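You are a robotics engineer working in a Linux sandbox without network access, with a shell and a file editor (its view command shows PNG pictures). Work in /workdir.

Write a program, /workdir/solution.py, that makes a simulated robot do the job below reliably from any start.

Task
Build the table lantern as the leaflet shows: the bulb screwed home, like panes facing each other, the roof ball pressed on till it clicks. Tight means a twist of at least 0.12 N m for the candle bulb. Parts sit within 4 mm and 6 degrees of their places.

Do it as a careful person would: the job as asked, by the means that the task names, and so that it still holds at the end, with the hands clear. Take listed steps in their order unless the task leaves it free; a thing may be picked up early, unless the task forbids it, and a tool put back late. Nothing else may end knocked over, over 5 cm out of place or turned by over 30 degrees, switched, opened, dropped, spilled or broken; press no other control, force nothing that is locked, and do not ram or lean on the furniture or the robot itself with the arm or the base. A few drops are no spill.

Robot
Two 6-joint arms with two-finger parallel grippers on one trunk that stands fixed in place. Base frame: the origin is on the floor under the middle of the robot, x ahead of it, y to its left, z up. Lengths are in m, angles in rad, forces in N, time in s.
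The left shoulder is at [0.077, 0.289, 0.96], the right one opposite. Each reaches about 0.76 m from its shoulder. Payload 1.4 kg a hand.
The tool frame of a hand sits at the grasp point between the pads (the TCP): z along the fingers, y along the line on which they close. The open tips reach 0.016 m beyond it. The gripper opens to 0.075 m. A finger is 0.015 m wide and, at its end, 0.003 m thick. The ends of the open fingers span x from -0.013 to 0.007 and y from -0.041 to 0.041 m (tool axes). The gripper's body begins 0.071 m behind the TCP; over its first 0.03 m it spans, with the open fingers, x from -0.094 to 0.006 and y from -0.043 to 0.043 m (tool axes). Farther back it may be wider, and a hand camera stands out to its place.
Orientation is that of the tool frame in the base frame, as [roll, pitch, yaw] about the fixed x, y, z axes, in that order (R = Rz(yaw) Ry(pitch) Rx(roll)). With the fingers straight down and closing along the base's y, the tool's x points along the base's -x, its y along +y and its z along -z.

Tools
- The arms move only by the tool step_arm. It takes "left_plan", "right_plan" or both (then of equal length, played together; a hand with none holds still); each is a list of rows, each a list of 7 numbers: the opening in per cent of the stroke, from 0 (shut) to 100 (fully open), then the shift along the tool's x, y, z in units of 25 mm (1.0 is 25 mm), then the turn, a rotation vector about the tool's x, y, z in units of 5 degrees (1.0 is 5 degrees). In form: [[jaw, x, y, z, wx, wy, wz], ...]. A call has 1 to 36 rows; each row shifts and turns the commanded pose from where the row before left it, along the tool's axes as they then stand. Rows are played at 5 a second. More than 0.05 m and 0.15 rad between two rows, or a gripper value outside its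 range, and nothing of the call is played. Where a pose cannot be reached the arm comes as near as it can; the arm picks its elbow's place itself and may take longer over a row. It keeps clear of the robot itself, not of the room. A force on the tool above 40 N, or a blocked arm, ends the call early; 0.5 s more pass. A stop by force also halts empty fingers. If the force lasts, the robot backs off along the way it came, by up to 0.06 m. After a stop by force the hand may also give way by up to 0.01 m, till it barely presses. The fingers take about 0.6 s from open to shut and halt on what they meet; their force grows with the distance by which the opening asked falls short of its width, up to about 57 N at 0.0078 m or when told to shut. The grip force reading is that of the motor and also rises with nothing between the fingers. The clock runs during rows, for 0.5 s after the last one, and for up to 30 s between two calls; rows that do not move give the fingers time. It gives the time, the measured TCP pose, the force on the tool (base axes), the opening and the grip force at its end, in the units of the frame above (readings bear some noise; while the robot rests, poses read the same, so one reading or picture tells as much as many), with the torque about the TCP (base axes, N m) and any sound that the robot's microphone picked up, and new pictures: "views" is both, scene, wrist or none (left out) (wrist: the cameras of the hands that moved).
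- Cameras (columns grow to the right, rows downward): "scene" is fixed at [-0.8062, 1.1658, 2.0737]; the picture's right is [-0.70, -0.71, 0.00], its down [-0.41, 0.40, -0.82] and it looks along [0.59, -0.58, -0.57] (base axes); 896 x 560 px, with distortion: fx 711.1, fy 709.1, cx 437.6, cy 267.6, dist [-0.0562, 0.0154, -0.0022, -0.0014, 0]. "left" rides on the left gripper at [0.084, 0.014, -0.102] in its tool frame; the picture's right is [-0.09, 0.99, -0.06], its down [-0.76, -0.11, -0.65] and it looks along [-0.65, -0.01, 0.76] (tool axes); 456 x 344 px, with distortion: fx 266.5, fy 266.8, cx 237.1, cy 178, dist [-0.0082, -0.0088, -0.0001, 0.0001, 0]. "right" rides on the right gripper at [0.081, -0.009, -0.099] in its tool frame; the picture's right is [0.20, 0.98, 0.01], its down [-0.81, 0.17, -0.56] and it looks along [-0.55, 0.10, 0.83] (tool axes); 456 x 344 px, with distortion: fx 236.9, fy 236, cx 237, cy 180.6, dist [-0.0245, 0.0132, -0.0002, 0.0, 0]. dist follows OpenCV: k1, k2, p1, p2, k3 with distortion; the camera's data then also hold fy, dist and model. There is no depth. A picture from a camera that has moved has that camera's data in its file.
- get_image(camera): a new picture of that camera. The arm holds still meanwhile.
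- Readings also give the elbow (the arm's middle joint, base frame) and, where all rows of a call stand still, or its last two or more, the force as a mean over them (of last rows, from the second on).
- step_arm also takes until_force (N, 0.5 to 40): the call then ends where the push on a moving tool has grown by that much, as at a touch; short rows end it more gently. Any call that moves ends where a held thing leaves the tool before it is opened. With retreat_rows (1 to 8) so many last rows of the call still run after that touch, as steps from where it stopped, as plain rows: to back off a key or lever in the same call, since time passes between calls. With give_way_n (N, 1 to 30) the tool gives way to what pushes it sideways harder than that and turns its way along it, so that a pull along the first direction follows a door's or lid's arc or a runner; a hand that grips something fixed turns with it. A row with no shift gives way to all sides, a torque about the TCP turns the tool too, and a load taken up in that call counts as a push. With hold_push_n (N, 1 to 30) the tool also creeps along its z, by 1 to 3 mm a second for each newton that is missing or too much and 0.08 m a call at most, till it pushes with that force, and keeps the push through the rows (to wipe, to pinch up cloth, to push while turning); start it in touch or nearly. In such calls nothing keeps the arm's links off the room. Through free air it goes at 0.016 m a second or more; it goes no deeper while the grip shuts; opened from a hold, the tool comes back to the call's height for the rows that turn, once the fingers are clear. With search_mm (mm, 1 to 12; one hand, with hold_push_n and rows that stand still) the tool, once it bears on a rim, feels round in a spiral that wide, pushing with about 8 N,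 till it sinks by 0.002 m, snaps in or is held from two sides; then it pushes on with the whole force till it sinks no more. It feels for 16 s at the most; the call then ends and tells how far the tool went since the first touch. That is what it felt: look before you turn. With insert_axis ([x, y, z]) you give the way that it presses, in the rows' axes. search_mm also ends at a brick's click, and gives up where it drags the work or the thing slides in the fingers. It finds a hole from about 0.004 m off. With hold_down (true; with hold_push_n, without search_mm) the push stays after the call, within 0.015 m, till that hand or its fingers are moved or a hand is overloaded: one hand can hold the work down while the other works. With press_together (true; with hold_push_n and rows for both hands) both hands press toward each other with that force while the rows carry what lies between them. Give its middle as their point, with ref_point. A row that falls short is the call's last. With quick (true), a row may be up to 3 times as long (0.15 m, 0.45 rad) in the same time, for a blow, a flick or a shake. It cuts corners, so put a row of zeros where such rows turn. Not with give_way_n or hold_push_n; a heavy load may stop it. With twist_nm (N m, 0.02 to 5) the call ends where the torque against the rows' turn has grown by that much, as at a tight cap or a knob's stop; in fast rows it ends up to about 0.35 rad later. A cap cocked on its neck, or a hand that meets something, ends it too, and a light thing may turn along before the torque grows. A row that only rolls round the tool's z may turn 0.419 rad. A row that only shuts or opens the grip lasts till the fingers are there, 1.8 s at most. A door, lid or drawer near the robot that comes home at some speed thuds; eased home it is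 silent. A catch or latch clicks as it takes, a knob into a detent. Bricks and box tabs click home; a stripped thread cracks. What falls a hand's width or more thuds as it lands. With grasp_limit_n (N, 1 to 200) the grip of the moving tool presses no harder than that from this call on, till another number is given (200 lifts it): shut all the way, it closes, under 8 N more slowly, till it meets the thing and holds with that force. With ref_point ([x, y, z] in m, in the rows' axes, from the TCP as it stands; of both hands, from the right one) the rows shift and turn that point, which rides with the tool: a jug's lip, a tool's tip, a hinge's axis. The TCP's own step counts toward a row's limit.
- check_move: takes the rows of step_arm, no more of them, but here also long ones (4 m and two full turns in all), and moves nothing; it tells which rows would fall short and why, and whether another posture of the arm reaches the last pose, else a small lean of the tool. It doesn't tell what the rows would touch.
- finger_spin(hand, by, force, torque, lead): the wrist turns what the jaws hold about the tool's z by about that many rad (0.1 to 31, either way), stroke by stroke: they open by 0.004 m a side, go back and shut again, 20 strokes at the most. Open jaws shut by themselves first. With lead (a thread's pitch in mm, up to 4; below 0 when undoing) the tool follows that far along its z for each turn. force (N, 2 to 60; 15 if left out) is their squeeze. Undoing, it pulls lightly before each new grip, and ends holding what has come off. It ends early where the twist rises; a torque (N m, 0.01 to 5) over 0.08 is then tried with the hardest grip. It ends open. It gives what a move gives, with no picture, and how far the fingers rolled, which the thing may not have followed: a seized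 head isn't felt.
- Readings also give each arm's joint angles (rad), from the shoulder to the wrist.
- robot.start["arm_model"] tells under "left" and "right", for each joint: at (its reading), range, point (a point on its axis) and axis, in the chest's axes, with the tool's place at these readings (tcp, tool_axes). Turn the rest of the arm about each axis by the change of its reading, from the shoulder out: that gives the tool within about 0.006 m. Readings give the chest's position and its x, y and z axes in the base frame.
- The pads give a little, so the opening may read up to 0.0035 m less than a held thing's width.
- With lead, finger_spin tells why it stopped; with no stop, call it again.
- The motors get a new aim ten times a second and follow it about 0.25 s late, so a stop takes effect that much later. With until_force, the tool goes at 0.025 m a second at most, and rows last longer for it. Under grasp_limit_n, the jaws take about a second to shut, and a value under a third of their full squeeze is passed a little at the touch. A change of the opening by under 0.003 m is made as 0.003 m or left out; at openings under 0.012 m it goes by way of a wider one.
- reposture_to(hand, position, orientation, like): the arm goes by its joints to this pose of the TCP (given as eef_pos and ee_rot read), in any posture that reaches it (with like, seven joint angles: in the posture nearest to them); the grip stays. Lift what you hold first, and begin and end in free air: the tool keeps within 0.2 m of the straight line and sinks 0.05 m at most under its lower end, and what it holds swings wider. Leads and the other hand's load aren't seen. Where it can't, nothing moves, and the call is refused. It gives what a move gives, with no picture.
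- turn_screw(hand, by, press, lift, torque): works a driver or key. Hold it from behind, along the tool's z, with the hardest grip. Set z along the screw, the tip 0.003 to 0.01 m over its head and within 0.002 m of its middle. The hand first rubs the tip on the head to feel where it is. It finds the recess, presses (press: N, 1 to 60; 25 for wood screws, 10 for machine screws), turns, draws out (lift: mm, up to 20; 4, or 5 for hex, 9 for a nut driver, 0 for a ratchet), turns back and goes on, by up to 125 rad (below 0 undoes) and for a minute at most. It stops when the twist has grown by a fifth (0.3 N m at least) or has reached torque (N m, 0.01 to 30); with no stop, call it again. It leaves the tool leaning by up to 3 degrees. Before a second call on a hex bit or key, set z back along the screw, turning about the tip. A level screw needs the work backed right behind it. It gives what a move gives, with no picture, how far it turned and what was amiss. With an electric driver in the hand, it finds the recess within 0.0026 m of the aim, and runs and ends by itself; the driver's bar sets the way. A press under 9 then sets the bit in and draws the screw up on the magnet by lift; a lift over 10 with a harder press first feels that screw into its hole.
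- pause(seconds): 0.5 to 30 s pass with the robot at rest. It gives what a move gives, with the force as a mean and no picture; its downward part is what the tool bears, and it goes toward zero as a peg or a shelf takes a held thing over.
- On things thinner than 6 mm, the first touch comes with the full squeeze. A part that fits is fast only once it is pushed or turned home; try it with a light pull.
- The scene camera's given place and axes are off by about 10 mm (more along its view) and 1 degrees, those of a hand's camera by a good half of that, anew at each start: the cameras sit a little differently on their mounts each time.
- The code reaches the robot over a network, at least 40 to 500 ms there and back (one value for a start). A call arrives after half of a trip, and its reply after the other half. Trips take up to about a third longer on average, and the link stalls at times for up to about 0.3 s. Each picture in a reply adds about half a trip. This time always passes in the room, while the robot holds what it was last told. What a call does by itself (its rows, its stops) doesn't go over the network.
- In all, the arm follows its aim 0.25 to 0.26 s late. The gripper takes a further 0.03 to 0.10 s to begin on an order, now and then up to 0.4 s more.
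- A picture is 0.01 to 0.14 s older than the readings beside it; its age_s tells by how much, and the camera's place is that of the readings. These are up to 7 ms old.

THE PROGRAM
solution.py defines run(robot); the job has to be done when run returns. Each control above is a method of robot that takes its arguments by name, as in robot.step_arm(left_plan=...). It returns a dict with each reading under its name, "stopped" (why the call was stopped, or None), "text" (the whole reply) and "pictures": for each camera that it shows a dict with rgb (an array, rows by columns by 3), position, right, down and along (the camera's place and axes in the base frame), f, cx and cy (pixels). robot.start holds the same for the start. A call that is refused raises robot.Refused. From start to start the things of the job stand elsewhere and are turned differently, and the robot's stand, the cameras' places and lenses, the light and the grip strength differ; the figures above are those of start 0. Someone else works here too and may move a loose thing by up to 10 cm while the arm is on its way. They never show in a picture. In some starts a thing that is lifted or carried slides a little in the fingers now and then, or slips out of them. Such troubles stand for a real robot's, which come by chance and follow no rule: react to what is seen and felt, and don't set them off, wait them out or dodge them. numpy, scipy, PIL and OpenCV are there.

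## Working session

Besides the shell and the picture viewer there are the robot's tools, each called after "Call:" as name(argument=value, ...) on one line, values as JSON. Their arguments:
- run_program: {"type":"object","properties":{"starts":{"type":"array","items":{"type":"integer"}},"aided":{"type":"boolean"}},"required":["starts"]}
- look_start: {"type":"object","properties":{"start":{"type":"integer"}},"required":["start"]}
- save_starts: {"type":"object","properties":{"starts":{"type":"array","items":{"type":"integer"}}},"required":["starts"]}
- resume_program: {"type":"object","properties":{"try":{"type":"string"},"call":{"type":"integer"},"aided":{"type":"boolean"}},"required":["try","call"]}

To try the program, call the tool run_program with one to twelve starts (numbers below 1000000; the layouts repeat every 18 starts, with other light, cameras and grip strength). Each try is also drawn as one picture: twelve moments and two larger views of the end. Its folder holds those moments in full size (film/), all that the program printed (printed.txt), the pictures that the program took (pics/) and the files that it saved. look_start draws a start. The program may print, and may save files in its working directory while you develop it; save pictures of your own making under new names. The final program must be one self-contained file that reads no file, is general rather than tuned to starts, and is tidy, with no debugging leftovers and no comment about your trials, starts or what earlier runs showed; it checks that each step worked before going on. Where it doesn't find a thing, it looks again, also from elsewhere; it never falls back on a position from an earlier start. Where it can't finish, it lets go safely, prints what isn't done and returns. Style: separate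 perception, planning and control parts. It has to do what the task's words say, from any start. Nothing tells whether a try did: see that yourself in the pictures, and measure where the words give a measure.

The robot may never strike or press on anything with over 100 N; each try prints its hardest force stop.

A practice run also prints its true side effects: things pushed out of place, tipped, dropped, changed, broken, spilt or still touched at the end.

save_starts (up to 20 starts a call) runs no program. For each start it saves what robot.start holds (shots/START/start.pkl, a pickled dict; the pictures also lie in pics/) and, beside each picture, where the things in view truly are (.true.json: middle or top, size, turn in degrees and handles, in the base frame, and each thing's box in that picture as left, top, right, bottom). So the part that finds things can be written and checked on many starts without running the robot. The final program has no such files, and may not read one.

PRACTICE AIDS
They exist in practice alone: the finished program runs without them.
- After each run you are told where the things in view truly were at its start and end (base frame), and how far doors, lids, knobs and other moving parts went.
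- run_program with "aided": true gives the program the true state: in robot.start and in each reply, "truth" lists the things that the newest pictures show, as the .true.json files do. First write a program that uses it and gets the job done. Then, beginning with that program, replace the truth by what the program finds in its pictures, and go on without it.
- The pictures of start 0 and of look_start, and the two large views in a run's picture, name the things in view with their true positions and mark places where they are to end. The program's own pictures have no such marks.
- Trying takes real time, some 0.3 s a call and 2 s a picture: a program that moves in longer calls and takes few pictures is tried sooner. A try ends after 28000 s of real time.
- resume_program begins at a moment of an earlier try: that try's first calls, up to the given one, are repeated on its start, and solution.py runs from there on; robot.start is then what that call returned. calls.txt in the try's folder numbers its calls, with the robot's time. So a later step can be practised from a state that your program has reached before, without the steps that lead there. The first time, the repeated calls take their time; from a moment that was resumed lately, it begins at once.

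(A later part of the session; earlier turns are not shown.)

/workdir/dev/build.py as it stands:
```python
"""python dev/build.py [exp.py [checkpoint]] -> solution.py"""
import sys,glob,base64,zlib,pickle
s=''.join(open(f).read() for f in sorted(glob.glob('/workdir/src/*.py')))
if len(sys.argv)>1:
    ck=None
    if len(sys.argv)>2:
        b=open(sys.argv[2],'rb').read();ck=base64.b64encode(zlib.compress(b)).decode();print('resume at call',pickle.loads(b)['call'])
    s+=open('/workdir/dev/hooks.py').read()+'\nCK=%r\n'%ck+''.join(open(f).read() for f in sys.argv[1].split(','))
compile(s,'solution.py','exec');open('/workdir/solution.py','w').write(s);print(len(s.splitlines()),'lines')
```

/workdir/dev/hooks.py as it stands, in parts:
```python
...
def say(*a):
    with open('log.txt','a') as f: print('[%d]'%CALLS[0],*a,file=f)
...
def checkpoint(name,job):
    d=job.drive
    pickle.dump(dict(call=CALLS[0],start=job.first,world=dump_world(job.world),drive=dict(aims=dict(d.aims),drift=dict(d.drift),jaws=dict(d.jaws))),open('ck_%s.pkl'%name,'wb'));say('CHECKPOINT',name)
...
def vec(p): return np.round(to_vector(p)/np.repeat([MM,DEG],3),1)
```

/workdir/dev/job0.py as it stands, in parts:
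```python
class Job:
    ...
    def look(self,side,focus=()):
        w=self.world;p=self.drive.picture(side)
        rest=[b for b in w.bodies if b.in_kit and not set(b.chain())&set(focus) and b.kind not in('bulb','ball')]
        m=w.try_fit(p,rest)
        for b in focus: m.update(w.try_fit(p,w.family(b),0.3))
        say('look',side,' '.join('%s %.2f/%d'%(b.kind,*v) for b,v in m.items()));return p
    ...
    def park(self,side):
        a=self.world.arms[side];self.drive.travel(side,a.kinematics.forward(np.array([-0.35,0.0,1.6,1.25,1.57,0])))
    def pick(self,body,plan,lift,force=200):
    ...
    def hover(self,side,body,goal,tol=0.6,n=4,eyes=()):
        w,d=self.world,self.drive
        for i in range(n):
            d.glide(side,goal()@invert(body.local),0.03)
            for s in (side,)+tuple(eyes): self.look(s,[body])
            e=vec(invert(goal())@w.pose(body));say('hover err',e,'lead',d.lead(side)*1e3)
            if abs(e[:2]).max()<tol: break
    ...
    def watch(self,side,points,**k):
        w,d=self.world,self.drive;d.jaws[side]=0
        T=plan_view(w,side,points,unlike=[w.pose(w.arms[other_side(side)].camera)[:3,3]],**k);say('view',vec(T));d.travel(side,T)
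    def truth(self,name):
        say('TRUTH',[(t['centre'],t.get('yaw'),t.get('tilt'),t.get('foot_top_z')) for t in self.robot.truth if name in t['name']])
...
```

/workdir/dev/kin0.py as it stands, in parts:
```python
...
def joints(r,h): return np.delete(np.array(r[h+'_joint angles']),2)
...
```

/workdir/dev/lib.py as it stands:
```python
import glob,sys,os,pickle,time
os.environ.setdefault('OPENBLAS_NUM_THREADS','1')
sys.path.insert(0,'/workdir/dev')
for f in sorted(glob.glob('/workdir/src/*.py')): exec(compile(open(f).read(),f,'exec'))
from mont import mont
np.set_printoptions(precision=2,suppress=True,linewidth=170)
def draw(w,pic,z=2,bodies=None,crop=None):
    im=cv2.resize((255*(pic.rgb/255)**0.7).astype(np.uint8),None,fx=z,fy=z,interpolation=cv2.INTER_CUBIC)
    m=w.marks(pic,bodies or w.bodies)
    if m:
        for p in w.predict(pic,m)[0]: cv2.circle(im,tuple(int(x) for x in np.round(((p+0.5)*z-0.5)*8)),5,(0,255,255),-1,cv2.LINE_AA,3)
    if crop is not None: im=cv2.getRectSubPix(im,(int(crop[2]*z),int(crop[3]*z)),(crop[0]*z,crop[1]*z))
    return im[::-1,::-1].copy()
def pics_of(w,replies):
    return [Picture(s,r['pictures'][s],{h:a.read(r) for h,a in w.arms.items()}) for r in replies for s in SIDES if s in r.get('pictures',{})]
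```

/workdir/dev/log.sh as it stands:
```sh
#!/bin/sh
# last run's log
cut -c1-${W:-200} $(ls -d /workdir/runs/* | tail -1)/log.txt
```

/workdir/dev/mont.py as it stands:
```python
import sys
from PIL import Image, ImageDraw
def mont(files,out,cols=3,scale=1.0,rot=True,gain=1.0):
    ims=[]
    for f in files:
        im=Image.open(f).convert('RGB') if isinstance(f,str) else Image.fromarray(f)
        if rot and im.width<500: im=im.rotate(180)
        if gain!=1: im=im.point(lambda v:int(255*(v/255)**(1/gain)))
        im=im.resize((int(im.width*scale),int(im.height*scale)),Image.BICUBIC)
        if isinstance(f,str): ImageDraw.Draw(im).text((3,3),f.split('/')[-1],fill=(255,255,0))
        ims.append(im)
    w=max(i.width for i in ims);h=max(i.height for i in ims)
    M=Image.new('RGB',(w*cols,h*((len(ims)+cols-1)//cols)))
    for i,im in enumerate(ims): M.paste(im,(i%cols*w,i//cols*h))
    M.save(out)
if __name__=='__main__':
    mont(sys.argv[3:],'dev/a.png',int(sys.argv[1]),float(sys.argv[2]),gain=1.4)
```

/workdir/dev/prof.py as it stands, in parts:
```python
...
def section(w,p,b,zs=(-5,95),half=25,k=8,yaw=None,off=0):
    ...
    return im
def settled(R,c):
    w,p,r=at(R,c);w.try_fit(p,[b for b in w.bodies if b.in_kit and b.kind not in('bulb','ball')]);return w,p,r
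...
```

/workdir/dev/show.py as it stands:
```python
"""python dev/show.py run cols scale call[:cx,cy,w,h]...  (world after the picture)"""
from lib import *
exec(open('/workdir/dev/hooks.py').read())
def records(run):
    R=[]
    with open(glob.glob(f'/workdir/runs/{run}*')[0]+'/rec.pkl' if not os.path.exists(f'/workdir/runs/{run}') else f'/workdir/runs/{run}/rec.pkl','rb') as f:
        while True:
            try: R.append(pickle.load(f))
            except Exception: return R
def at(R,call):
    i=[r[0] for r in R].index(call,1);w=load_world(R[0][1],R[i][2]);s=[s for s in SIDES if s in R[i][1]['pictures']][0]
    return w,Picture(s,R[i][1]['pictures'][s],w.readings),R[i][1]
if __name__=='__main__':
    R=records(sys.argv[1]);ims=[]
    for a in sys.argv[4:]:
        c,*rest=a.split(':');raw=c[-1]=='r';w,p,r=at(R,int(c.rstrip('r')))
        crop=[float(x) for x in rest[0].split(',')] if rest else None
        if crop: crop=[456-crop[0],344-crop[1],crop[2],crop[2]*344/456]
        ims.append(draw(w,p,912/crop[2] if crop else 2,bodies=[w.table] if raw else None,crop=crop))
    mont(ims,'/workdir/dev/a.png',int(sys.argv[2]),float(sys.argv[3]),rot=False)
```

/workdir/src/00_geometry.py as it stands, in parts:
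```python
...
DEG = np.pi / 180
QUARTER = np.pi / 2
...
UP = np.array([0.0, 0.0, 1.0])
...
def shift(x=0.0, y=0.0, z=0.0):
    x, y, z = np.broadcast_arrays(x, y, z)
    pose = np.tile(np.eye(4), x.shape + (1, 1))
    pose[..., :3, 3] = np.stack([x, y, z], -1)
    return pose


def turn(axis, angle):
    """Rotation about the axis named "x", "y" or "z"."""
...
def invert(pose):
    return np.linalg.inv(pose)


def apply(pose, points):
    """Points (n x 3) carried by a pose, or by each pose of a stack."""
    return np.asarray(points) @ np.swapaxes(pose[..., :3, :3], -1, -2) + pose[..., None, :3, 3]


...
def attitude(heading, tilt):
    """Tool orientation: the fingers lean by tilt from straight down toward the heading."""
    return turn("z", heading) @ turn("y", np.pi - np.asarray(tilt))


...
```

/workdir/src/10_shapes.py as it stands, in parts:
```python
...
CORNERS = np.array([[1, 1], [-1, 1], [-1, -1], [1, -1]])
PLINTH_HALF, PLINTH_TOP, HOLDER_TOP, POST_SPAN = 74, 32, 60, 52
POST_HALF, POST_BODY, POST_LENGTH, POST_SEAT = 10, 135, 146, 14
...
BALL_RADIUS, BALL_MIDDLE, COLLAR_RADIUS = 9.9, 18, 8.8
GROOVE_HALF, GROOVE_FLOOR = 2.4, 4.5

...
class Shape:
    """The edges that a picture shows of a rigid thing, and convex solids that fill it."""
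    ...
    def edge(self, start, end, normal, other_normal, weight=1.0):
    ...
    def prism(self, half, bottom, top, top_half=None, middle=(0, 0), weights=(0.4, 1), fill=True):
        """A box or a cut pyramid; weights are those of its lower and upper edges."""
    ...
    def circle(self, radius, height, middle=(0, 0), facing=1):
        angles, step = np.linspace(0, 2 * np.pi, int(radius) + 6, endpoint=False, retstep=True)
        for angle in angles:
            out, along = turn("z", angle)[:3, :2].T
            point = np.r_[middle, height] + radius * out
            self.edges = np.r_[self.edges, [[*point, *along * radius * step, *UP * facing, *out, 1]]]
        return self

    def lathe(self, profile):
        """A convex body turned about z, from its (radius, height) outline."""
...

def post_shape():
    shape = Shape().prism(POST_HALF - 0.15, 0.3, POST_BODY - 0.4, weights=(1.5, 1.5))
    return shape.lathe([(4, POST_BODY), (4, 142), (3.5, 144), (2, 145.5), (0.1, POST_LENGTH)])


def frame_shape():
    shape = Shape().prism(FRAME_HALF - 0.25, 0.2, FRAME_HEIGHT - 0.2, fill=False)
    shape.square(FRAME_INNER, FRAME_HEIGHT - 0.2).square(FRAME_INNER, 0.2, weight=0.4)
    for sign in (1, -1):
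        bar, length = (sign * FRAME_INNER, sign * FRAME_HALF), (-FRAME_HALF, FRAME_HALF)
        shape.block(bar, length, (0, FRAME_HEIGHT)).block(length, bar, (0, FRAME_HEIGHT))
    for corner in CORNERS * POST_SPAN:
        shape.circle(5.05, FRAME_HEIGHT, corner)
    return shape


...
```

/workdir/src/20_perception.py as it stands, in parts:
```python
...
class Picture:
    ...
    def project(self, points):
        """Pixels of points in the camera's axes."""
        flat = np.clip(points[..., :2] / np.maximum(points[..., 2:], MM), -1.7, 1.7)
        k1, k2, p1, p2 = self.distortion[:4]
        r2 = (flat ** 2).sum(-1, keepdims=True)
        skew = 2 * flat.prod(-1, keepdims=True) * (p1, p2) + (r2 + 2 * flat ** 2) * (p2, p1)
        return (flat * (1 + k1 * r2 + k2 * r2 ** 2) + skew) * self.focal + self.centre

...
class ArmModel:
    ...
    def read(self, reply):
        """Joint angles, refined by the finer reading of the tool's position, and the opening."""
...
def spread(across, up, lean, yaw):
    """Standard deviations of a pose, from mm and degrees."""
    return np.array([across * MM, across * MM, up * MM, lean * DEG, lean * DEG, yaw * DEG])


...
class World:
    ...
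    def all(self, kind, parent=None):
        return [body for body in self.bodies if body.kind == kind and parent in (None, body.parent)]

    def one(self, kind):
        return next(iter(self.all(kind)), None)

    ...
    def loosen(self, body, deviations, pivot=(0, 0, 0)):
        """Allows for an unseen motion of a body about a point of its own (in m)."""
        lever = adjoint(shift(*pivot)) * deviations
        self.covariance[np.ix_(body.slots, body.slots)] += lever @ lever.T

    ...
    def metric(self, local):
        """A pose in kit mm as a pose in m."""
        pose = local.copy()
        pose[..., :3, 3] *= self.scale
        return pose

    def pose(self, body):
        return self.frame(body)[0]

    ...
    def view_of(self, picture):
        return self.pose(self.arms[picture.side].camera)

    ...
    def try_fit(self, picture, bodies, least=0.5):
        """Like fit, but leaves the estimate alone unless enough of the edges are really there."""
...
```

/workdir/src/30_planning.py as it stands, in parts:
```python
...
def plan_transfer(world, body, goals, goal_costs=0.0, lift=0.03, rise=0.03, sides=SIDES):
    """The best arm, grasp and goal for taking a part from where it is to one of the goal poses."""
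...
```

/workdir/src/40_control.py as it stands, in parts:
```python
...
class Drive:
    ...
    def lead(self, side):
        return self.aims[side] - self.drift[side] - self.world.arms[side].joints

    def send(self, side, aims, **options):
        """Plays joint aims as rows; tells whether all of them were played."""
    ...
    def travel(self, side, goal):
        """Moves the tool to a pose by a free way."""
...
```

View /workdir/dev/a.png

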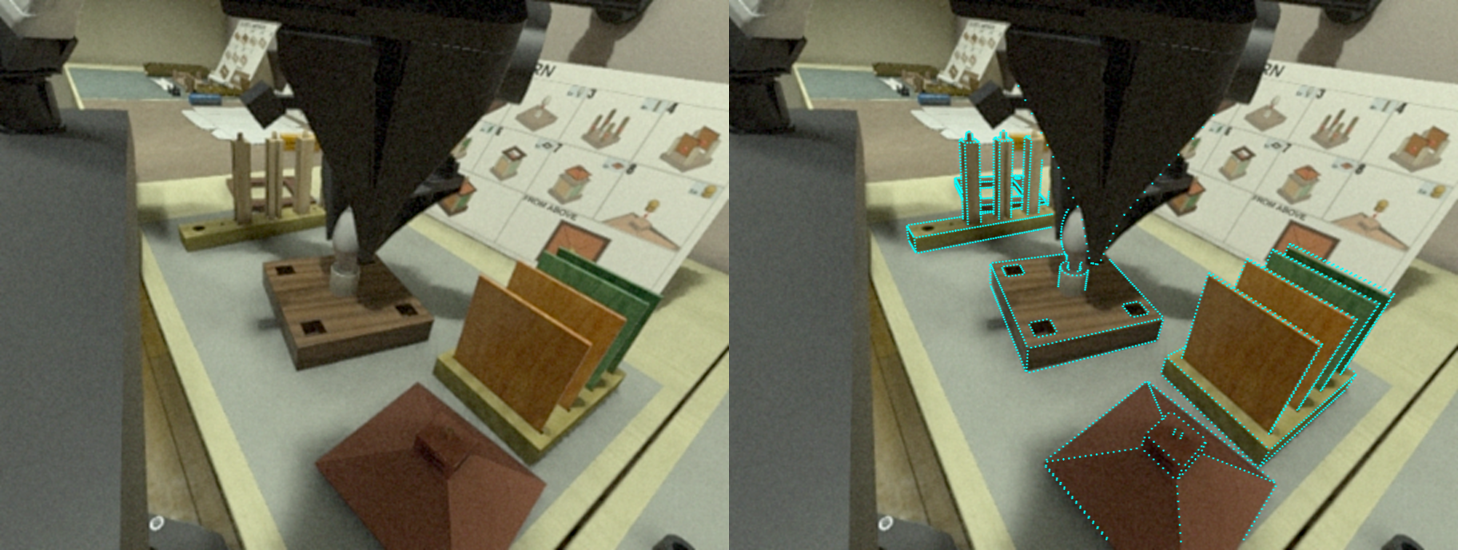

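```bash
cd /workdir && cat > dev/e4.py <<'E'
def experiment(job,w,d):
    job.park('right')
    P=w.all('post');d.jaws['left']=0.05
    for i,(h,t,dz) in ((0,(0,0,0.03)),(1,(8,0,0.025)),(2,(-82,0,0.025)),(3,(8,15,0.025)),(1,(-82,-10,0.025))):
        G=shift(*apply(w.pose(P[i]),np.array([(0,0,146)])*w.scale)[0])@shift(z=dz)@attitude(h*DEG,t*DEG)
        try: d.travel('left',G);job.look('left');job.truth('post')
        except Setback as e: say(e)
    checkpoint('posts0',job)
E
python dev/build.py dev/job0.py,dev/e4.py runs/016_start0/ck_screwed.pkl && python dev/mock.py
```

```text
resume at call 178
1299 lines
mock ok: .7 186.6 907.1] [0, 0, 0] [0, 0, 0] w50.0 0
[190] look left plinth 0.00/100 post rack 0.00/112 post 0.00/55 post 0.00/58 post 0.00/71 post 0.00/84 frame 0.00/32
[190] TRUTH []
[190] CHECKPOINT posts0
```

Call:
resume_program(try="016_start0", call=178, aided=true)

```text
start 0: the program ran to its end; ended at 558 s after 12 calls; force stops 0; side effects: none; picture: runs/017_start0/film.png
truly, at the start (base frame, m): lantern plinth middle [0.515, 0.046, 0.767], turned -87.0 degrees; grooved post middle [0.29, 0.185, 0.814], turned -82.0 degrees; grooved post middle [0.335, 0.191, 0.814], turned 8.0 degrees; grooved post middle [0.381, 0.198, 0.814], turned -172.0 degrees; grooved post middle [0.426, 0.205, 0.814], turned -82.0 degrees; lantern pane middle [0.414, -0.176, 0.799], turned -82.0 degrees; lantern pane middle [0.459, -0.169, 0.799], turned -82.0 degrees; lantern pane middle [0.499, -0.163, 0.799], turned -82.0 degrees; lantern pane middle [0.533, -0.158, 0.799], turned -82.0 degrees; top frame middle [0.337, -0.049, 0.745], turned -75.0 degrees; copper roof middle [0.332, -0.208, 0.768], turned -73.0 degrees; roof ball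 middle [0.544, -0.073, 0.748], turned -45.0 degrees; brass foot cup middle [0.466, -0.509, 0.745], turned -66.0 degrees; glazed ball middle [0.481, -0.382, 0.761], turned -35.0 degrees; black neck sleeve middle [0.447, -0.311, 0.746], turned -115.0 degrees; brass-footed lampholder middle [0.582, -0.503, 0.76], turned 94.0 degrees
truly, at the end (base frame, m): lantern plinth middle [0.351, -0.014, 0.767], turned -3.0 degrees; grooved post middle [0.29, 0.185, 0.814], turned -82.0 degrees; grooved post middle [0.335, 0.191, 0.814], turned 8.0 degrees; grooved post middle [0.381, 0.198, 0.814], turned -172.0 degrees; grooved post middle [0.426, 0.205, 0.814], turned -82.0 degrees; lantern pane middle [0.414, -0.176, 0.799], turned -82.0 degrees; lantern pane middle [0.459, -0.169, 0.799], turned -82.0 degrees; lantern pane middle [0.499, -0.163, 0.799], turned -82.0 degrees; lantern pane middle [0.532, -0.16, 0.799], turned -82.0 degrees; top frame middle [0.367, 0.324, 0.745], turned -1.0 degrees; copper roof middle [0.332, -0.208, 0.768], turned -73.0 degrees; candle bulb middle [0.351, -0.014, 0.821], turned 33.0 degrees; glazed ball middle [0.481, -0.382, 0.761], turned -35.0 degrees; black neck sleeve middle [0.447, -0.311, 0.746], turned -115.0 degrees; brass foot cup middle [0.466, -0.509, 0.745], turned -66.0 degrees; brass-footed lampholder middle [0.582, -0.503, 0.76], turned 94.0 degrees
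```

```bash
cd /workdir && W=170 dev/log.sh | grep look; python dev/show.py 017 2 0.8 182r 184r 186r 188r
```

```text
[182] look left plinth 0.54/164 post rack 1.00/48 pane rack 0.99/23 post 0.85/77 post 0.82/67 post 0.90/62 post 0.67/43 pane 0.57/3 pane 0.56/22 pane 0.41/32 frame 0.96/1
[184] look left plinth 0.63/117 post rack 0.96/45 pane rack 0.83/2 post 0.90/56 post 0.84/64 post 0.82/54 post 0.95/46 frame 0.96/210
[186] look left plinth 0.82/95 post rack 0.98/119 pane rack 0.95/18 post 0.97/94 post 0.96/77 post 0.85/65 post 0.86/80 pane 0.78/7 pane 0.50/8 roof 0.90/10
[188] look left plinth 0.00/4 post rack 0.92/11 post 0.88/50 post 0.77/69 frame 0.97/42
[190] look left plinth 0.83/94 post rack 0.94/112 post 0.96/62 post 0.86/58 post 0.90/60 post 0.97/81 frame 0.96/37
```

View /workdir/dev/a.png

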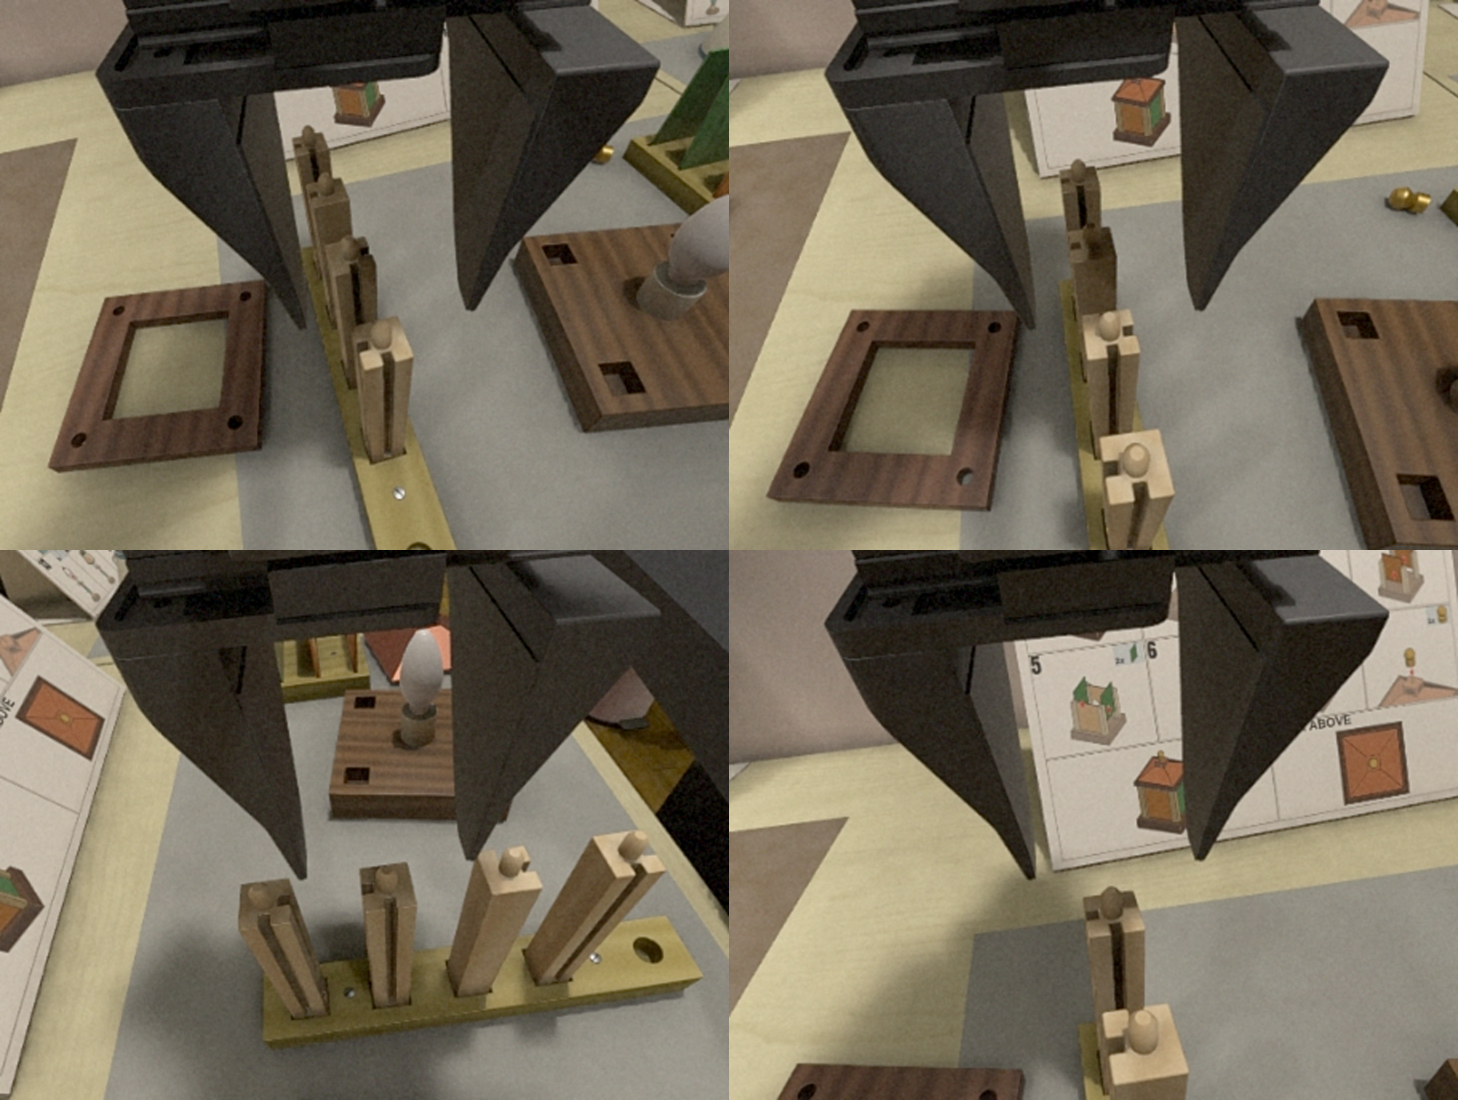

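```bash
cd /workdir && cat >> dev/prof.py <<'E'
E
python - <<'E'
import re
s=open('/workdir/dev/prof.py').read()
s=s.replace("def settled(","""def plan(w,p,b,z,half=14,k=14,c=(0,0),step=5):
    x,y=np.meshgrid(np.arange(-half*k,half*k)/k,np.arange(half*k,-half*k,-1)/k)
    X=np.dstack([x+c[0],y+c[1],x*0+z])*w.scale
    px=p.project(apply(invert(w.view_of(p))@w.pose(b),X.reshape(-1,3))).reshape(*x.shape,2).astype(np.float32)
    im=cv2.remap(p.rgb,px,None,cv2.INTER_CUBIC);im=(255*np.clip(im/np.percentile(im,99),0,1)**1.5).astype(np.uint8)
    for u in range(-half//step*step,half+1,step):
        for v in range(-half//step*step,half+1,step): cv2.circle(im,(int((u+half)*k),int((half-v)*k)),1,(255,0,0),-1)
    return im
def settled(""",1)
open('/workdir/dev/prof.py','w').write(s)
E
cd dev && cat > t5.py <<'E'
from prof import *
R=records('017');ims=[]
for c,i in ((182,0),(184,0),(184,1),(186,1),(188,2)):
    w,p,r=settled(R,c);b=w.all('post')[i];w.loosen(b,spread(.5,.5,.5,1));w.try_fit(p,[b],0.2);ims.append(plan(w,p,b,135));print(vec(w.metric(b.local)))
for c,i in ((182,0),(184,1),(186,2)):
    w,p,r=settled(R,c);b=w.all('post')[i];w.loosen(b,spread(.5,.5,.5,1));w.try_fit(p,[b],0.2);ims.append(section(w,p,b,(124,152),14,14))
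mont(ims,'/workdir/dev/a.png',4,0.9,rot=False)
E
python t5.py
```

```text
[-69.1   0.    5.9  -0.1   0.1 -89.8]
[-69.1  -0.1   5.8  -0.1   0.  -89.9]
[-23.    0.2   5.7   0.1   0.1  -0.3]
[-23.1   0.    5.7   0.1   0.1   0.2]
[  23.     0.1    5.6   -0.2    0.1 -179.7]
```

View /workdir/dev/a.png

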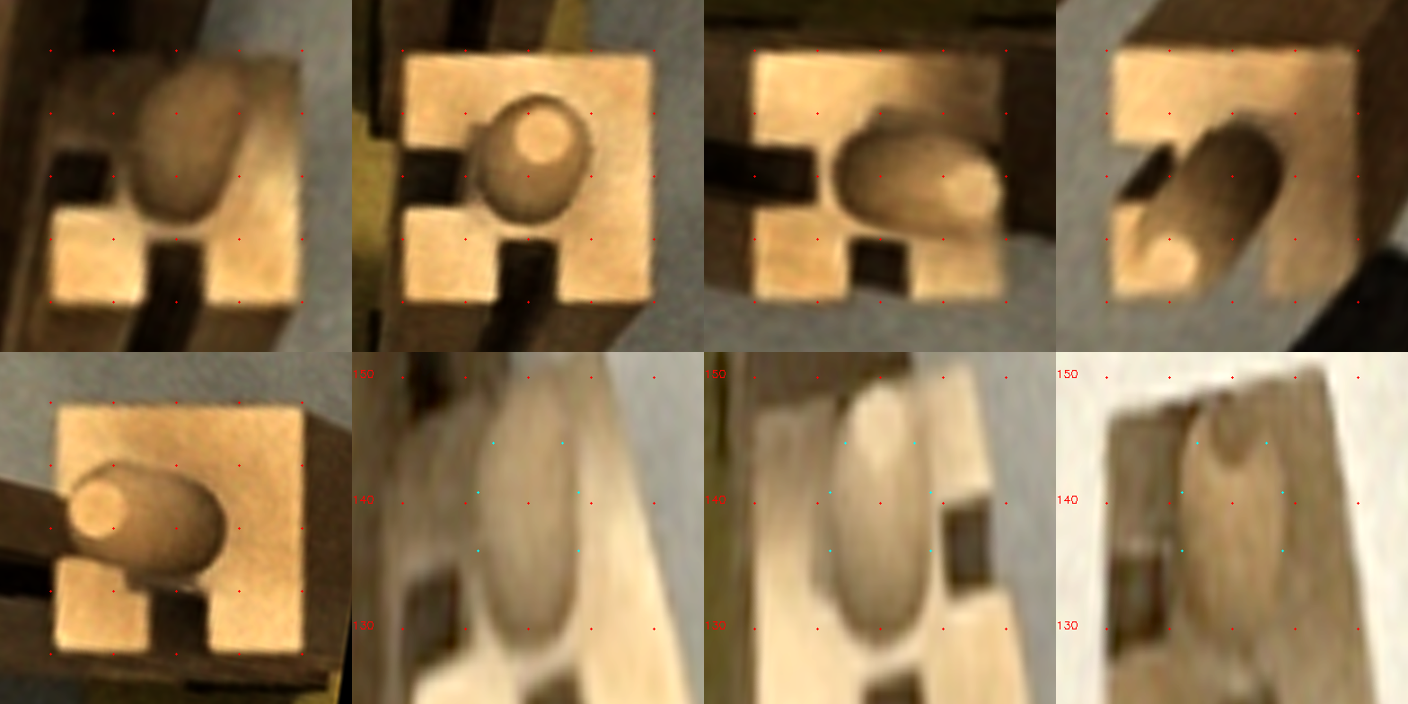

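```bash
cd /workdir && python - <<'E'
s=open('src/10_shapes.py').read()
a=s.index('def post_shape');b=s.index('def frame_shape')
s=s[:a]+'''def post_shape(grooved=True):
    """The grooves run down the faces toward -x and -y."""
    half, top = POST_HALF - 0.15, POST_BODY - 0.2
    shape = Shape().prism(half, 0.2, top, weights=(1.5, 1.5))
    for (out, along), sign in itertools.product((-np.eye(3)[:2], -np.eye(3)[1::-1]), (1, -1)):
        lip = out * half + along * sign * GROOVE_HALF
        root = out * GROOVE_FLOOR + along * sign * GROOVE_HALF
        shape.edge(lip, lip + top * UP, out, out, 0.7 * grooved)
        shape.edge(lip + top * UP, root + top * UP, UP, UP, grooved)
    return shape.lathe([(4, POST_BODY), (4, 141), (2, POST_LENGTH)]).circle(2, POST_LENGTH)


'''+s[b:]
s=s.replace('GROOVE_HALF, GROOVE_FLOOR = 2.4, 4.5','GROOVE_HALF, GROOVE_FLOOR = 2.35, 5')
open('src/10_shapes.py','w').write(s)
E
cat > dev/e5.py <<'E'
def post_seat(k): return shift(*CORNERS[k]*POST_SPAN,POST_SEAT)@turn('z',k*QUARTER)
def experiment(job,w,d):
    pl=w.one('plinth');b=w.all('post')[1]
    L=np.array([post_seat(k) for k in range(4)])
    plan=plan_transfer(w,b,w.pose(pl)@w.metric(L));say('goal',plan.goal);side=plan.side
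    job.pick(b,plan,0.035)
    goal=lambda:w.pose(pl)@w.metric(L[plan.goal]@shift(z=PLINTH_TOP-POST_SEAT+12))
    d.travel(side,goal()@invert(b.local));job.look(side,[b])
    job.watch('right',apply(w.pose(b),np.array([(0,0,-3),(0,0,-10)])*w.scale),elevation=30*DEG,near=0.19)
    job.look('right',[b]);job.hover(side,b,goal,eyes=['right'],n=1);checkpoint('post1',job)
    arm=w.arms[side]
    for j in range(6):
        q0=arm.joints.copy();a0=d.aims[side].copy();out=[];l0=d.lead(side)[j];st=1.5e-3 if j!=1 else 2e-3
        for k in list(range(1,12))+[0]+list(range(-1,-9,-1)):
            a=a0.copy();a[j]+=k*st-l0
            d.send(side,np.array([a]));out.append('%.1f:%.1f'%(k*st*1e3,(arm.joints-q0)[j]*1e3))
        say('JOINT',j,' '.join(out),(arm.joints-q0)*1e3)
        d.send(side,np.array([a0]))
E
python dev/build.py dev/job0.py,dev/e5.py runs/017_start0/ck_posts0.pkl && python dev/mock.py
```

```text
resume at call 190
1316 lines
mock ok: 3.1 -3.0:-4.6 -4.5:-6.1 -6.0:-7.6 -7.5:-9.1 -9.0:-10.6 -10.5:-12.1 -12.0:-13.6 [ -0.     0.     0.     0.     0.   -13.64]
[334]    . step_arm l 1  t189 [302.6  29.1 907.7] [0, 0, 0] [0, 0, 0] w0.0 0
```

Call:
resume_program(try="017_start0", call=190, aided=true)

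```text
start 0: the program ran to its end; ended at 725 s after 143 calls; force stops 0; side effects: ln post1 is still touched; picture: runs/018_start0/film.png
truly, at the start (base frame, m): lantern plinth middle [0.515, 0.046, 0.767], turned -87.0 degrees; grooved post middle [0.29, 0.185, 0.814], turned -82.0 degrees; grooved post middle [0.335, 0.191, 0.814], turned 8.0 degrees; grooved post middle [0.381, 0.198, 0.814], turned -172.0 degrees; grooved post middle [0.426, 0.205, 0.814], turned -82.0 degrees; lantern pane middle [0.414, -0.176, 0.799], turned -82.0 degrees; lantern pane middle [0.459, -0.169, 0.799], turned -82.0 degrees; lantern pane middle [0.499, -0.163, 0.799], turned -82.0 degrees; lantern pane middle [0.533, -0.158, 0.799], turned -82.0 degrees; top frame middle [0.337, -0.049, 0.745], turned -75.0 degrees; copper roof middle [0.332, -0.208, 0.768], turned -73.0 degrees; roof ball middle [0.544, -0.073, 0.748], turned -45.0 degrees; brass foot cup middle [0.466, -0.509, 0.745], turned -66.0 degrees; glazed ball middle [0.481, -0.382, 0.761], turned -35.0 degrees; black neck sleeve middle [0.447, -0.311, 0.746], turned -115.0 degrees; brass-footed lampholder middle [0.582, -0.503, 0.76], turned 94.0 degrees
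truly, at the end (base frame, m): lantern plinth middle [0.351, -0.014, 0.767], turned -3.0 degrees; grooved post middle [0.29, 0.185, 0.814], turned -82.0 degrees; grooved post middle [0.304, 0.036, 0.851], turned 87.0 degrees; grooved post middle [0.381, 0.198, 0.814], turned -172.0 degrees; grooved post middle [0.426, 0.205, 0.814], turned -82.0 degrees; lantern pane middle [0.414, -0.176, 0.799], turned -82.0 degrees; lantern pane middle [0.459, -0.169, 0.799], turned -82.0 degrees; lantern pane middle [0.499, -0.163, 0.799], turned -82.0 degrees; lantern pane middle [0.532, -0.16, 0.799], turned -82.0 degrees; top frame middle [0.367, 0.324, 0.745], turned -1.0 degrees; copper roof middle [0.332, -0.208, 0.768], turned -73.0 degrees; candle bulb middle [0.351, -0.014, 0.821], turned 33.0 degrees; roof ball middle [0.544, -0.073, 0.748], turned -45.0 degrees; leaflet middle [0.736, 0.072, 0.871], turned -77.0 degrees
```

```bash
cd /workdir; W=330 dev/log.sh | grep -v "step_arm l 1 "
```

```text
[190] goal 1
[190] PICK post left 1.201909582166175 [  0.    0.  118.9 123.4 123.4  -8.1] tilt 7.554091595594544
[191]    . step_arm l 22  t563 [331.8 193.3 918.1] [-0.4, -0.3, 1.6] [0.04, -0.02, -0.03] w35.2 0.0
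[192] look left plinth 0.86/71 post rack 0.97/126 pane rack 0.96/12 post 0.95/121 post 0.92/119 post 0.95/153 roof 0.74/31 post 0.91/78
[193]    . step_arm l 7  t566 [332.1 186.4 865.3] [0.8, 0.6, 1.5] [0.05, -0.01, -0.03] w35.2 0.3
[194] look left plinth 0.84/51 post rack 0.97/155 pane rack 0.88/7 post 0.94/149 post 0.92/159 post 0.96/207 roof 0.81/14 post 0.88/94
[194] grasp err [ 0.7 -1.2 -0.3  0.1  0.1  0. ]
[195]    . step_arm l 5  t569 [333.3 185.8 862.3] [-1.0, 1.1, -0.2] [0.01, 0.01, -0.04] w35.2 0.0
[195] grasp err [ 0.4 -0.2  2.6  0.2  0.2 -0.1]
[196]    . step_arm l 5  t570 [333.2 186.1 864.4] [1.9, -0.2, -1.3] [0.01, -0.02, 0.0] w35.2 0.1
[196] grasp err [ 0.4 -0.1  0.5  0.1  0.   0.2]
[197]    . step_arm l 3 {'grasp_limit_n': 200} t572 [332.5 186.1 864.6] [-0.3, 0.4, -1.1] [-0.02, -0.02, 0.0] w18.6 57.4
[197] width 18.599999999999998 19.175200174847372
[198]    . step_arm l 7  t574 [329.7 188.  896.8] [0.6, 0.6, -2.7] [0.0, -0.04, -0.01] w18.6 57.0
[199] look left plinth 0.77/45 post rack 0.95/138 pane rack 0.94/12 post 0.97/133 post 0.94/132 post 0.90/172 pane 0.53/15 roof 0.72/7 post 0.73/86
[199] in hand [-0.3 -0.1 -0.4 -0.4 -0.4 -0.1]
[200]    . step_arm l 35  t583 [298.3  27.6 902.7] [-1.4, 2.8, -0.5] [-0.07, 0.04, -0.01] w18.6 56.8
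[201] look left plinth 0.71/197 post rack 0.98/60 pane rack 0.97/52 post 0.91/55 post 0.87/75 post 0.91/99 pane 0.75/59 pane 0.73/65 pane 0.82/40 pane 0.19/13 frame 1.00/28 roof 0.77/39 post 0.60/88
[201] view [288.1 -94.4 871.2 -97.5  97.5  45.5]
[202]    . step_arm r 20  t588 [ 363.7 -244.3  928.8] [3.2, 0.2, 1.6] [-0.05, 0.08, -0.08] w0.0 43.9
[203]    . step_arm r 19  t593 [ 285.1 -105.1  864.8] [2.7, 0.6, -0.9] [-0.04, 0.01, -0.05] w0.0 44.4
[204] look right plinth 0.87/229 post rack 0.89/51 post 0.63/20 post 0.78/33 post 0.85/16 frame 0.80/25 post 0.92/53
[205]    . step_arm l 5  t595 [301.8  27.8 901.7] [-1.0, 1.2, 0.8] [-0.01, 0.04, -0.04] w18.6 57.5
[206] look left plinth 0.64/203 post rack 0.93/60 pane rack 0.97/53 post 0.87/43 post 0.90/78 post 0.93/101 pane 0.77/57 pane 0.71/65 pane 0.76/42 pane 0.21/14 frame 0.98/29 roof 0.75/37 post 0.63/88
[207] look right plinth 0.85/231 post rack 0.88/51 post 0.63/19 post 0.75/33 post 0.82/16 frame 0.78/22 post 0.88/57
[207] hover err [-1.1  1.1 -0.7  0.1  0.1 -0.3] lead [-2.89  8.31 -9.32  0.39  4.93 -1.35]
[207] CHECKPOINT post1
[227] JOINT 0 1.5:3.2 3.0:3.5 4.5:5.2 6.0:7.0 7.5:7.0 9.0:10.7 10.5:12.7 12.0:14.4 13.5:14.4 15.0:16.8 16.5:18.7 0.0:11.6 -1.5:8.2 -3.0:7.0 -4.5:5.1 -6.0:3.4 -7.5:1.4 -9.0:-0.2 -10.5:-2.1 -12.0:-5.2 [-5.16  1.66 -2.39  1.86  6.59  2.09]
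[248] JOINT 1 2.0:0.1 4.0:2.1 6.0:2.0 8.0:2.0 10.0:2.1 12.0:4.0 14.0:4.1 16.0:4.9 18.0:4.9 20.0:10.5 22.0:14.0 0.0:12.2 -2.0:12.3 -4.0:12.3 -6.0:6.7 -8.0:3.0 -10.0:3.0 -12.0:3.1 -14.0:-7.1 -16.0:-7.3 [-1.4  -7.29 -2.6  -3.44 -0.28 -2.03]
[269] JOINT 2 1.5:3.9 3.0:7.5 4.5:7.3 6.0:9.2 7.5:9.4 9.0:9.3 10.5:9.3 12.0:12.4 13.5:12.9 15.0:12.9 16.5:12.9 0.0:11.4 -1.5:11.5 -3.0:11.5 -4.5:2.4 -6.0:0.5 -7.5:0.5 -9.0:0.3 -10.5:0.3 -12.0:0.4 [-0.39  4.89  0.37 -4.58  0.18 -0.09]
[290] JOINT 3 1.5:-0.1 3.0:-0.0 4.5:3.1 6.0:3.0 7.5:3.1 9.0:3.1 10.5:6.8 12.0:7.0 13.5:10.2 15.0:12.1 16.5:12.1 0.0:3.4 -1.5:3.4 -3.0:3.5 -4.5:3.5 -6.0:-5.5 -7.5:-5.8 -9.0:-5.7 -10.5:-5.7 -12.0:-6.1 [-0.01  0.9   0.59 -6.05  0.05  0.  ]
[311] JOINT 4 1.5:-0.1 3.0:-0.2 4.5:-0.2 6.0:4.1 7.5:4.7 9.0:4.7 10.5:5.0 12.0:9.1 13.5:8.9 15.0:8.8 16.5:9.0 0.0:2.0 -1.5:1.7 -3.0:1.7 -4.5:-1.8 -6.0:-3.0 -7.5:-2.8 -9.0:-2.8 -10.5:-7.0 -12.0:-5.2 [ 0.49  3.61 -8.3   9.25 -5.19 -4.  ]
[332] JOINT 5 1.5:0.0 3.0:0.0 4.5:0.0 6.0:0.0 7.5:5.9 9.0:5.9 10.5:5.9 12.0:6.0 13.5:6.0 15.0:9.0 16.5:9.0 0.0:4.0 -1.5:4.0 -3.0:4.0 -4.5:-0.9 -6.0:-1.0 -7.5:-1.0 -9.0:-3.0 -10.5:-3.0 -12.0:-3.0 [ 0.03 -0.26 -0.14  0.05 -0.03 -3.  ]
```

```bash
cd /workdir/dev && cat > mv.py <<'E'
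from lib import *
def moves(run):
    R=[]
    with open(glob.glob(f'/workdir/runs/{run}*')[0]+'/moves.pkl','rb') as f:
        while True:
            try: R.append(pickle.load(f))
            except Exception: return R
if __name__=='__main__':
    R=moves(sys.argv[1]);a,b=int(sys.argv[2]),int(sys.argv[3]);s=sys.argv[4];q0=None
    for (c,n,k,r,_),(_,_,_,_,aim) in zip(R,R[1:]):
        if a<=c<=b:
            q=np.delete(r[s+'_joint angles'],2);p=np.array(r[s+'_eef_pos'])
            if q0 is None: q0,p0=q,p
            print(c,np.round((aim[s]-q0)*1e3).astype(int),np.round((q-q0)*1e3).astype(int),(p-p0)*1e3,r[s+'_ft_force'])
E
python mv.py 018 207 312 left | awk 'NR<24 || NR>62'
```

```text
208 [  1   8 -10   1   8  -2] [0 0 0 0 0 0] [0. 0. 0.] [-1.0, 0.6, -0.9]
209 [  2   8 -10   1   8  -2] [0 0 0 0 0 0] [-0.1 -0.2  0. ] [-0.5, 1.6, -0.2]
210 [  4   8 -10   1   8  -2] [2 0 0 0 0 2] [-0.7 -0.4 -0.1] [-1.8, 1.8, -1.1]
211 [  5   8 -10   1   8  -2] [4 0 0 0 0 2] [-1.1 -0.8 -0.1] [-1.3, 1.8, -0.1]
212 [  7   8 -10   1   8  -2] [4 0 0 0 0 2] [-1.1 -0.8 -0.1] [-0.6, 1.5, 0.0]
213 [  8   8 -10   1   8  -2] [7 0 0 0 4 0] [-1.6 -1.5 -0.1] [-1.8, 1.7, -0.6]
214 [ 10   8 -10   1   8  -2] [9 0 0 0 4 0] [-2.1 -2.   0. ] [-1.4, 1.2, -0.8]
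215 [ 11   8 -10   1   8  -2] [11  2 -2  2  4  0] [-2.4 -2.5  0.4] [-1.1, 3.4, -0.7]
216 [ 13   8 -10   1   8  -2] [11  2 -2  2  4  0] [-2.4 -2.5  0.4] [-2.2, 3.8, -0.5]
217 [ 14   8 -10   1   8  -2] [14  0 -2  2  4  2] [-2.9 -3.   0.4] [-1.9, 3.1, -0.9]
218 [ 16   8 -10   1   8  -2] [16  2 -2  2  4  2] [-3.5 -3.3  0.3] [-1.1, 2.4, -0.4]
219 [ -1   8 -10   1   8  -2] [ 9  2 -2  2  7  2] [-1.2 -1.2 -0.1] [-4.2, 4.4, -2.5]
220 [ -2   8 -10   1   8  -2] [ 5  2 -2  2  7  2] [-0.3 -0.7 -0.1] [-2.4, 1.8, -0.1]
221 [ -4   8 -10   1   8  -2] [ 4  2 -2  2  7  2] [ 0.1 -0.3  0. ] [-1.6, 2.8, 0.0]
222 [ -5   8 -10   1   8  -2] [ 2  2 -2  2  7  2] [ 0.5  0.2 -0.1] [-2.9, 2.3, -0.9]
223 [ -7   8 -10   1   8  -2] [ 0  2 -2  2  7  2] [ 0.9  0.5 -0.1] [-2.7, 2.2, 0.0]
224 [ -8   8 -10   1   8  -2] [-2  2 -2  2  7  0] [1.4 1.1 0. ] [-2.6, 1.6, -1.0]
225 [-10   8 -10   1   8  -2] [-3  2 -2  2  7  2] [1.9 1.7 0. ] [-2.0, 2.6, -1.6]
226 [-11   8 -10   1   8  -2] [-5  2 -2  2  7  2] [2.4 2.1 0. ] [-3.5, 2.5, -1.2]
227 [-13   8 -10   1   8  -2] [-9  2 -2  2  7  2] [ 3.   2.6 -0.1] [-3.7, 2.9, -0.6]
228 [ -4   8 -10   1   8  -2] [-3  2 -2  2  7  2] [1.9 1.5 0. ] [-2.5, 2.2, -0.9]
229 [ -4   4 -10   1   8  -2] [-3  2 -9  7  7  2] [2.5 1.  1.6] [-4.5, 4.6, -2.4]
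230 [ -4   6 -10   1   8  -2] [-3  4 -9  7  7  2] [2.6 1.2 0.9] [-2.0, 2.0, -0.9]
270 [ -4   8 -10   1   8  -2] [-5  4 -5  4  7  0] [2.7 1.7 0.4] [-0.7, 0.3, 0.2]
271 [ -4   8 -10   6   8  -2] [-5  2 -5  4  7  0] [2.6 1.6 0.4] [0.1, 0.1, -0.5]
272 [ -4   8 -10   7   8  -2] [-3  4 -5  4  7  0] [2.3 1.3 0.4] [-1.5, 0.5, 0.0]
273 [ -4   8 -10   9   8  -2] [-3  4 -5  7  7  2] [1.5 1.8 0.1] [-1.3, 1.6, -0.2]
274 [ -4   8 -10  10   8  -2] [-3  4 -5  7  7  0] [1.7 1.9 0.1] [-1.2, 1.2, -0.3]
275 [ -4   8 -10  12   8  -2] [-3  4 -5  7  7  0] [1.8 2.1 0.2] [-0.3, 0.0, 0.5]
276 [ -4   8 -10  13   8  -2] [-3  4 -5  7  7  0] [1.8 2.1 0.2] [0.2, 0.1, 0.0]
277 [ -4   8 -10  15   8  -2] [-3  4 -5 11  7  0] [1.1 2.5 0.1] [-0.9, 1.5, 0.6]
278 [ -4   8 -10  16   8  -2] [-5  4 -5 11  7  0] [1.2 2.7 0.2] [-0.2, -0.1, -0.3]
279 [ -4   8 -10  18   8  -2] [-5  4 -5 14  7  0] [0.7 3.5 0.2] [-1.1, 1.8, -0.3]
280 [ -4   8 -10  19   8  -2] [-3  4 -5 16  7  0] [0.2 3.7 0. ] [-1.8, 3.5, -1.0]
281 [ -4   8 -10  21   8  -2] [-3  4 -5 16  7  0] [0.1 3.6 0. ] [-1.8, 0.7, 0.2]
282 [ -4   8 -10   4   8  -2] [-3  4 -5  7  7  0] [1.5 2.2 0.2] [-1.4, 1.3, -0.3]
283 [ -4   8 -10   3   8  -2] [-5  4 -5  7  7  0] [1.7 2.4 0.1] [-2.4, 1.7, 0.6]
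284 [ -4   8 -10   1   8  -2] [-3  4 -5  7  7  0] [1.4 2.2 0.2] [-2.3, 2.7, 0.0]
285 [ -4   8 -10   0   8  -2] [-3  4 -5  7  7  0] [1.4 2.2 0.2] [-1.5, 2.3, -1.5]
286 [ -4   8 -10  -2   8  -2] [-3  4 -5 -2  7  0] [2.9 0.6 0.2] [-1.2, 0.6, -0.1]
287 [ -4   8 -10  -3   8  -2] [-5  4 -4 -2  7  0] [3.1 0.8 0.1] [-1.8, 0.9, -0.7]
288 [ -4   8 -10  -5   8  -2] [-5  4 -4 -2  7  0] [3.2 0.9 0.2] [-1.5, 1.3, -2.1]
289 [ -4   8 -10  -6   8  -2] [-5  4 -5 -2  7  0] [3.4 0.8 0.4] [-2.1, 3.5, -1.1]
290 [ -4   8 -10  -8   8  -2] [-5  4 -5 -2  7  0] [ 3.6  0.8 -0.3] [-3.0, 2.8, -0.9]
291 [ -4   8 -10   1   8  -2] [-5  4 -5 -2  7  0] [ 3.6  0.8 -0.3] [-0.6, 0.9, -0.1]
292 [ -4   8 -10   1  12  -2] [-7  4 -5 -2  7  0] [ 4.   1.2 -0.2] [-1.9, 1.3, 0.2]
293 [ -4   8 -10   1  13  -2] [-7  4 -5 -2  7  0] [ 3.9  1.2 -0.2] [-1.5, 0.7, -0.2]
294 [ -4   8 -10   1  15  -2] [-7  4 -5 -2  7  0] [ 3.9  1.2 -0.2] [-1.4, 0.8, -0.1]
295 [ -4   8 -10   1  16  -2] [ -7   7 -14   9  11   0] [4.5 2.  0.5] [0.5, -2.4, -0.4]
296 [ -4   8 -10   1  18  -2] [ -7   9 -14   9  12   0] [4.2 1.8 0.4] [-0.8, 1.1, -0.5]
297 [ -4   8 -10   1  19  -2] [ -7   9 -14   9  12   0] [4.2 1.8 0.4] [-0.4, 2.0, 0.2]
298 [ -4   8 -10   1  21  -2] [ -7   7 -14   9  12   0] [4.4 2.1 0.4] [-2.0, 1.2, -0.5]
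299 [ -4   8 -10   1  22  -2] [ -5   7 -14   9  16   0] [4.5 2.2 0.4] [-0.1, -0.1, -0.9]
300 [ -4   8 -10   1  24  -2] [ -7   7 -14   9  16   0] [4.9 2.5 0.7] [0.3, 0.3, 0.2]
301 [ -4   8 -10   1  25  -2] [ -7   9 -14   9  16   0] [4.8 2.3 0.6] [-2.1, 2.1, -0.1]
302 [ -4   8 -10   1  27  -2] [ -7   7 -14   9  16   0] [5.  2.6 0.7] [0.6, 0.2, -0.2]
303 [ -4   8 -10   1  10  -2] [ -7   7 -14   9   9  -4] [4.1 2.  0.7] [-1.0, -0.3, -0.3]
304 [ -4   8 -10   1   9  -2] [ -7   7 -14   9   9  -4] [3.8 1.7 0.7] [-0.5, -0.6, 0.2]
305 [ -4   8 -10   1   7  -2] [ -7   7 -14   9   9  -4] [3.8 1.7 0.7] [0.0, -0.3, 0.6]
306 [ -4   8 -10   1   6  -2] [ -7   7 -12   7   5  -4] [4.  1.5 0.6] [0.5, -0.6, 0.9]
307 [ -4   8 -10   1   4  -2] [ -7   7 -12   7   4  -4] [3.8 1.1 0.5] [-0.1, -1.0, -0.1]
308 [ -4   8 -10   1   3  -2] [ -5   7 -14   7   4  -4] [3.5 0.8 0.5] [0.2, 0.2, -0.3]
309 [ -4   8 -10   1   1  -2] [ -5   7 -14   7   4  -4] [3.5 0.8 0.5] [0.8, 0.0, -0.4]
310 [ -4   8 -10   1   0  -2] [ -7   9 -14   7   0  -4] [3.4 0.6 0.5] [-1.8, 0.7, -0.2]
311 [ -4   8 -10   1  -2  -2] [ -5   7 -14   7   2  -4] [2.7 0.2 0.4] [-0.9, 0.7, -0.2]
312 [ -4   8 -10   1   8  -2] [ -7   7 -14   7   2  -4] [3.3 0.8 0.6] [-1.3, 0.1, 0.0]
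```

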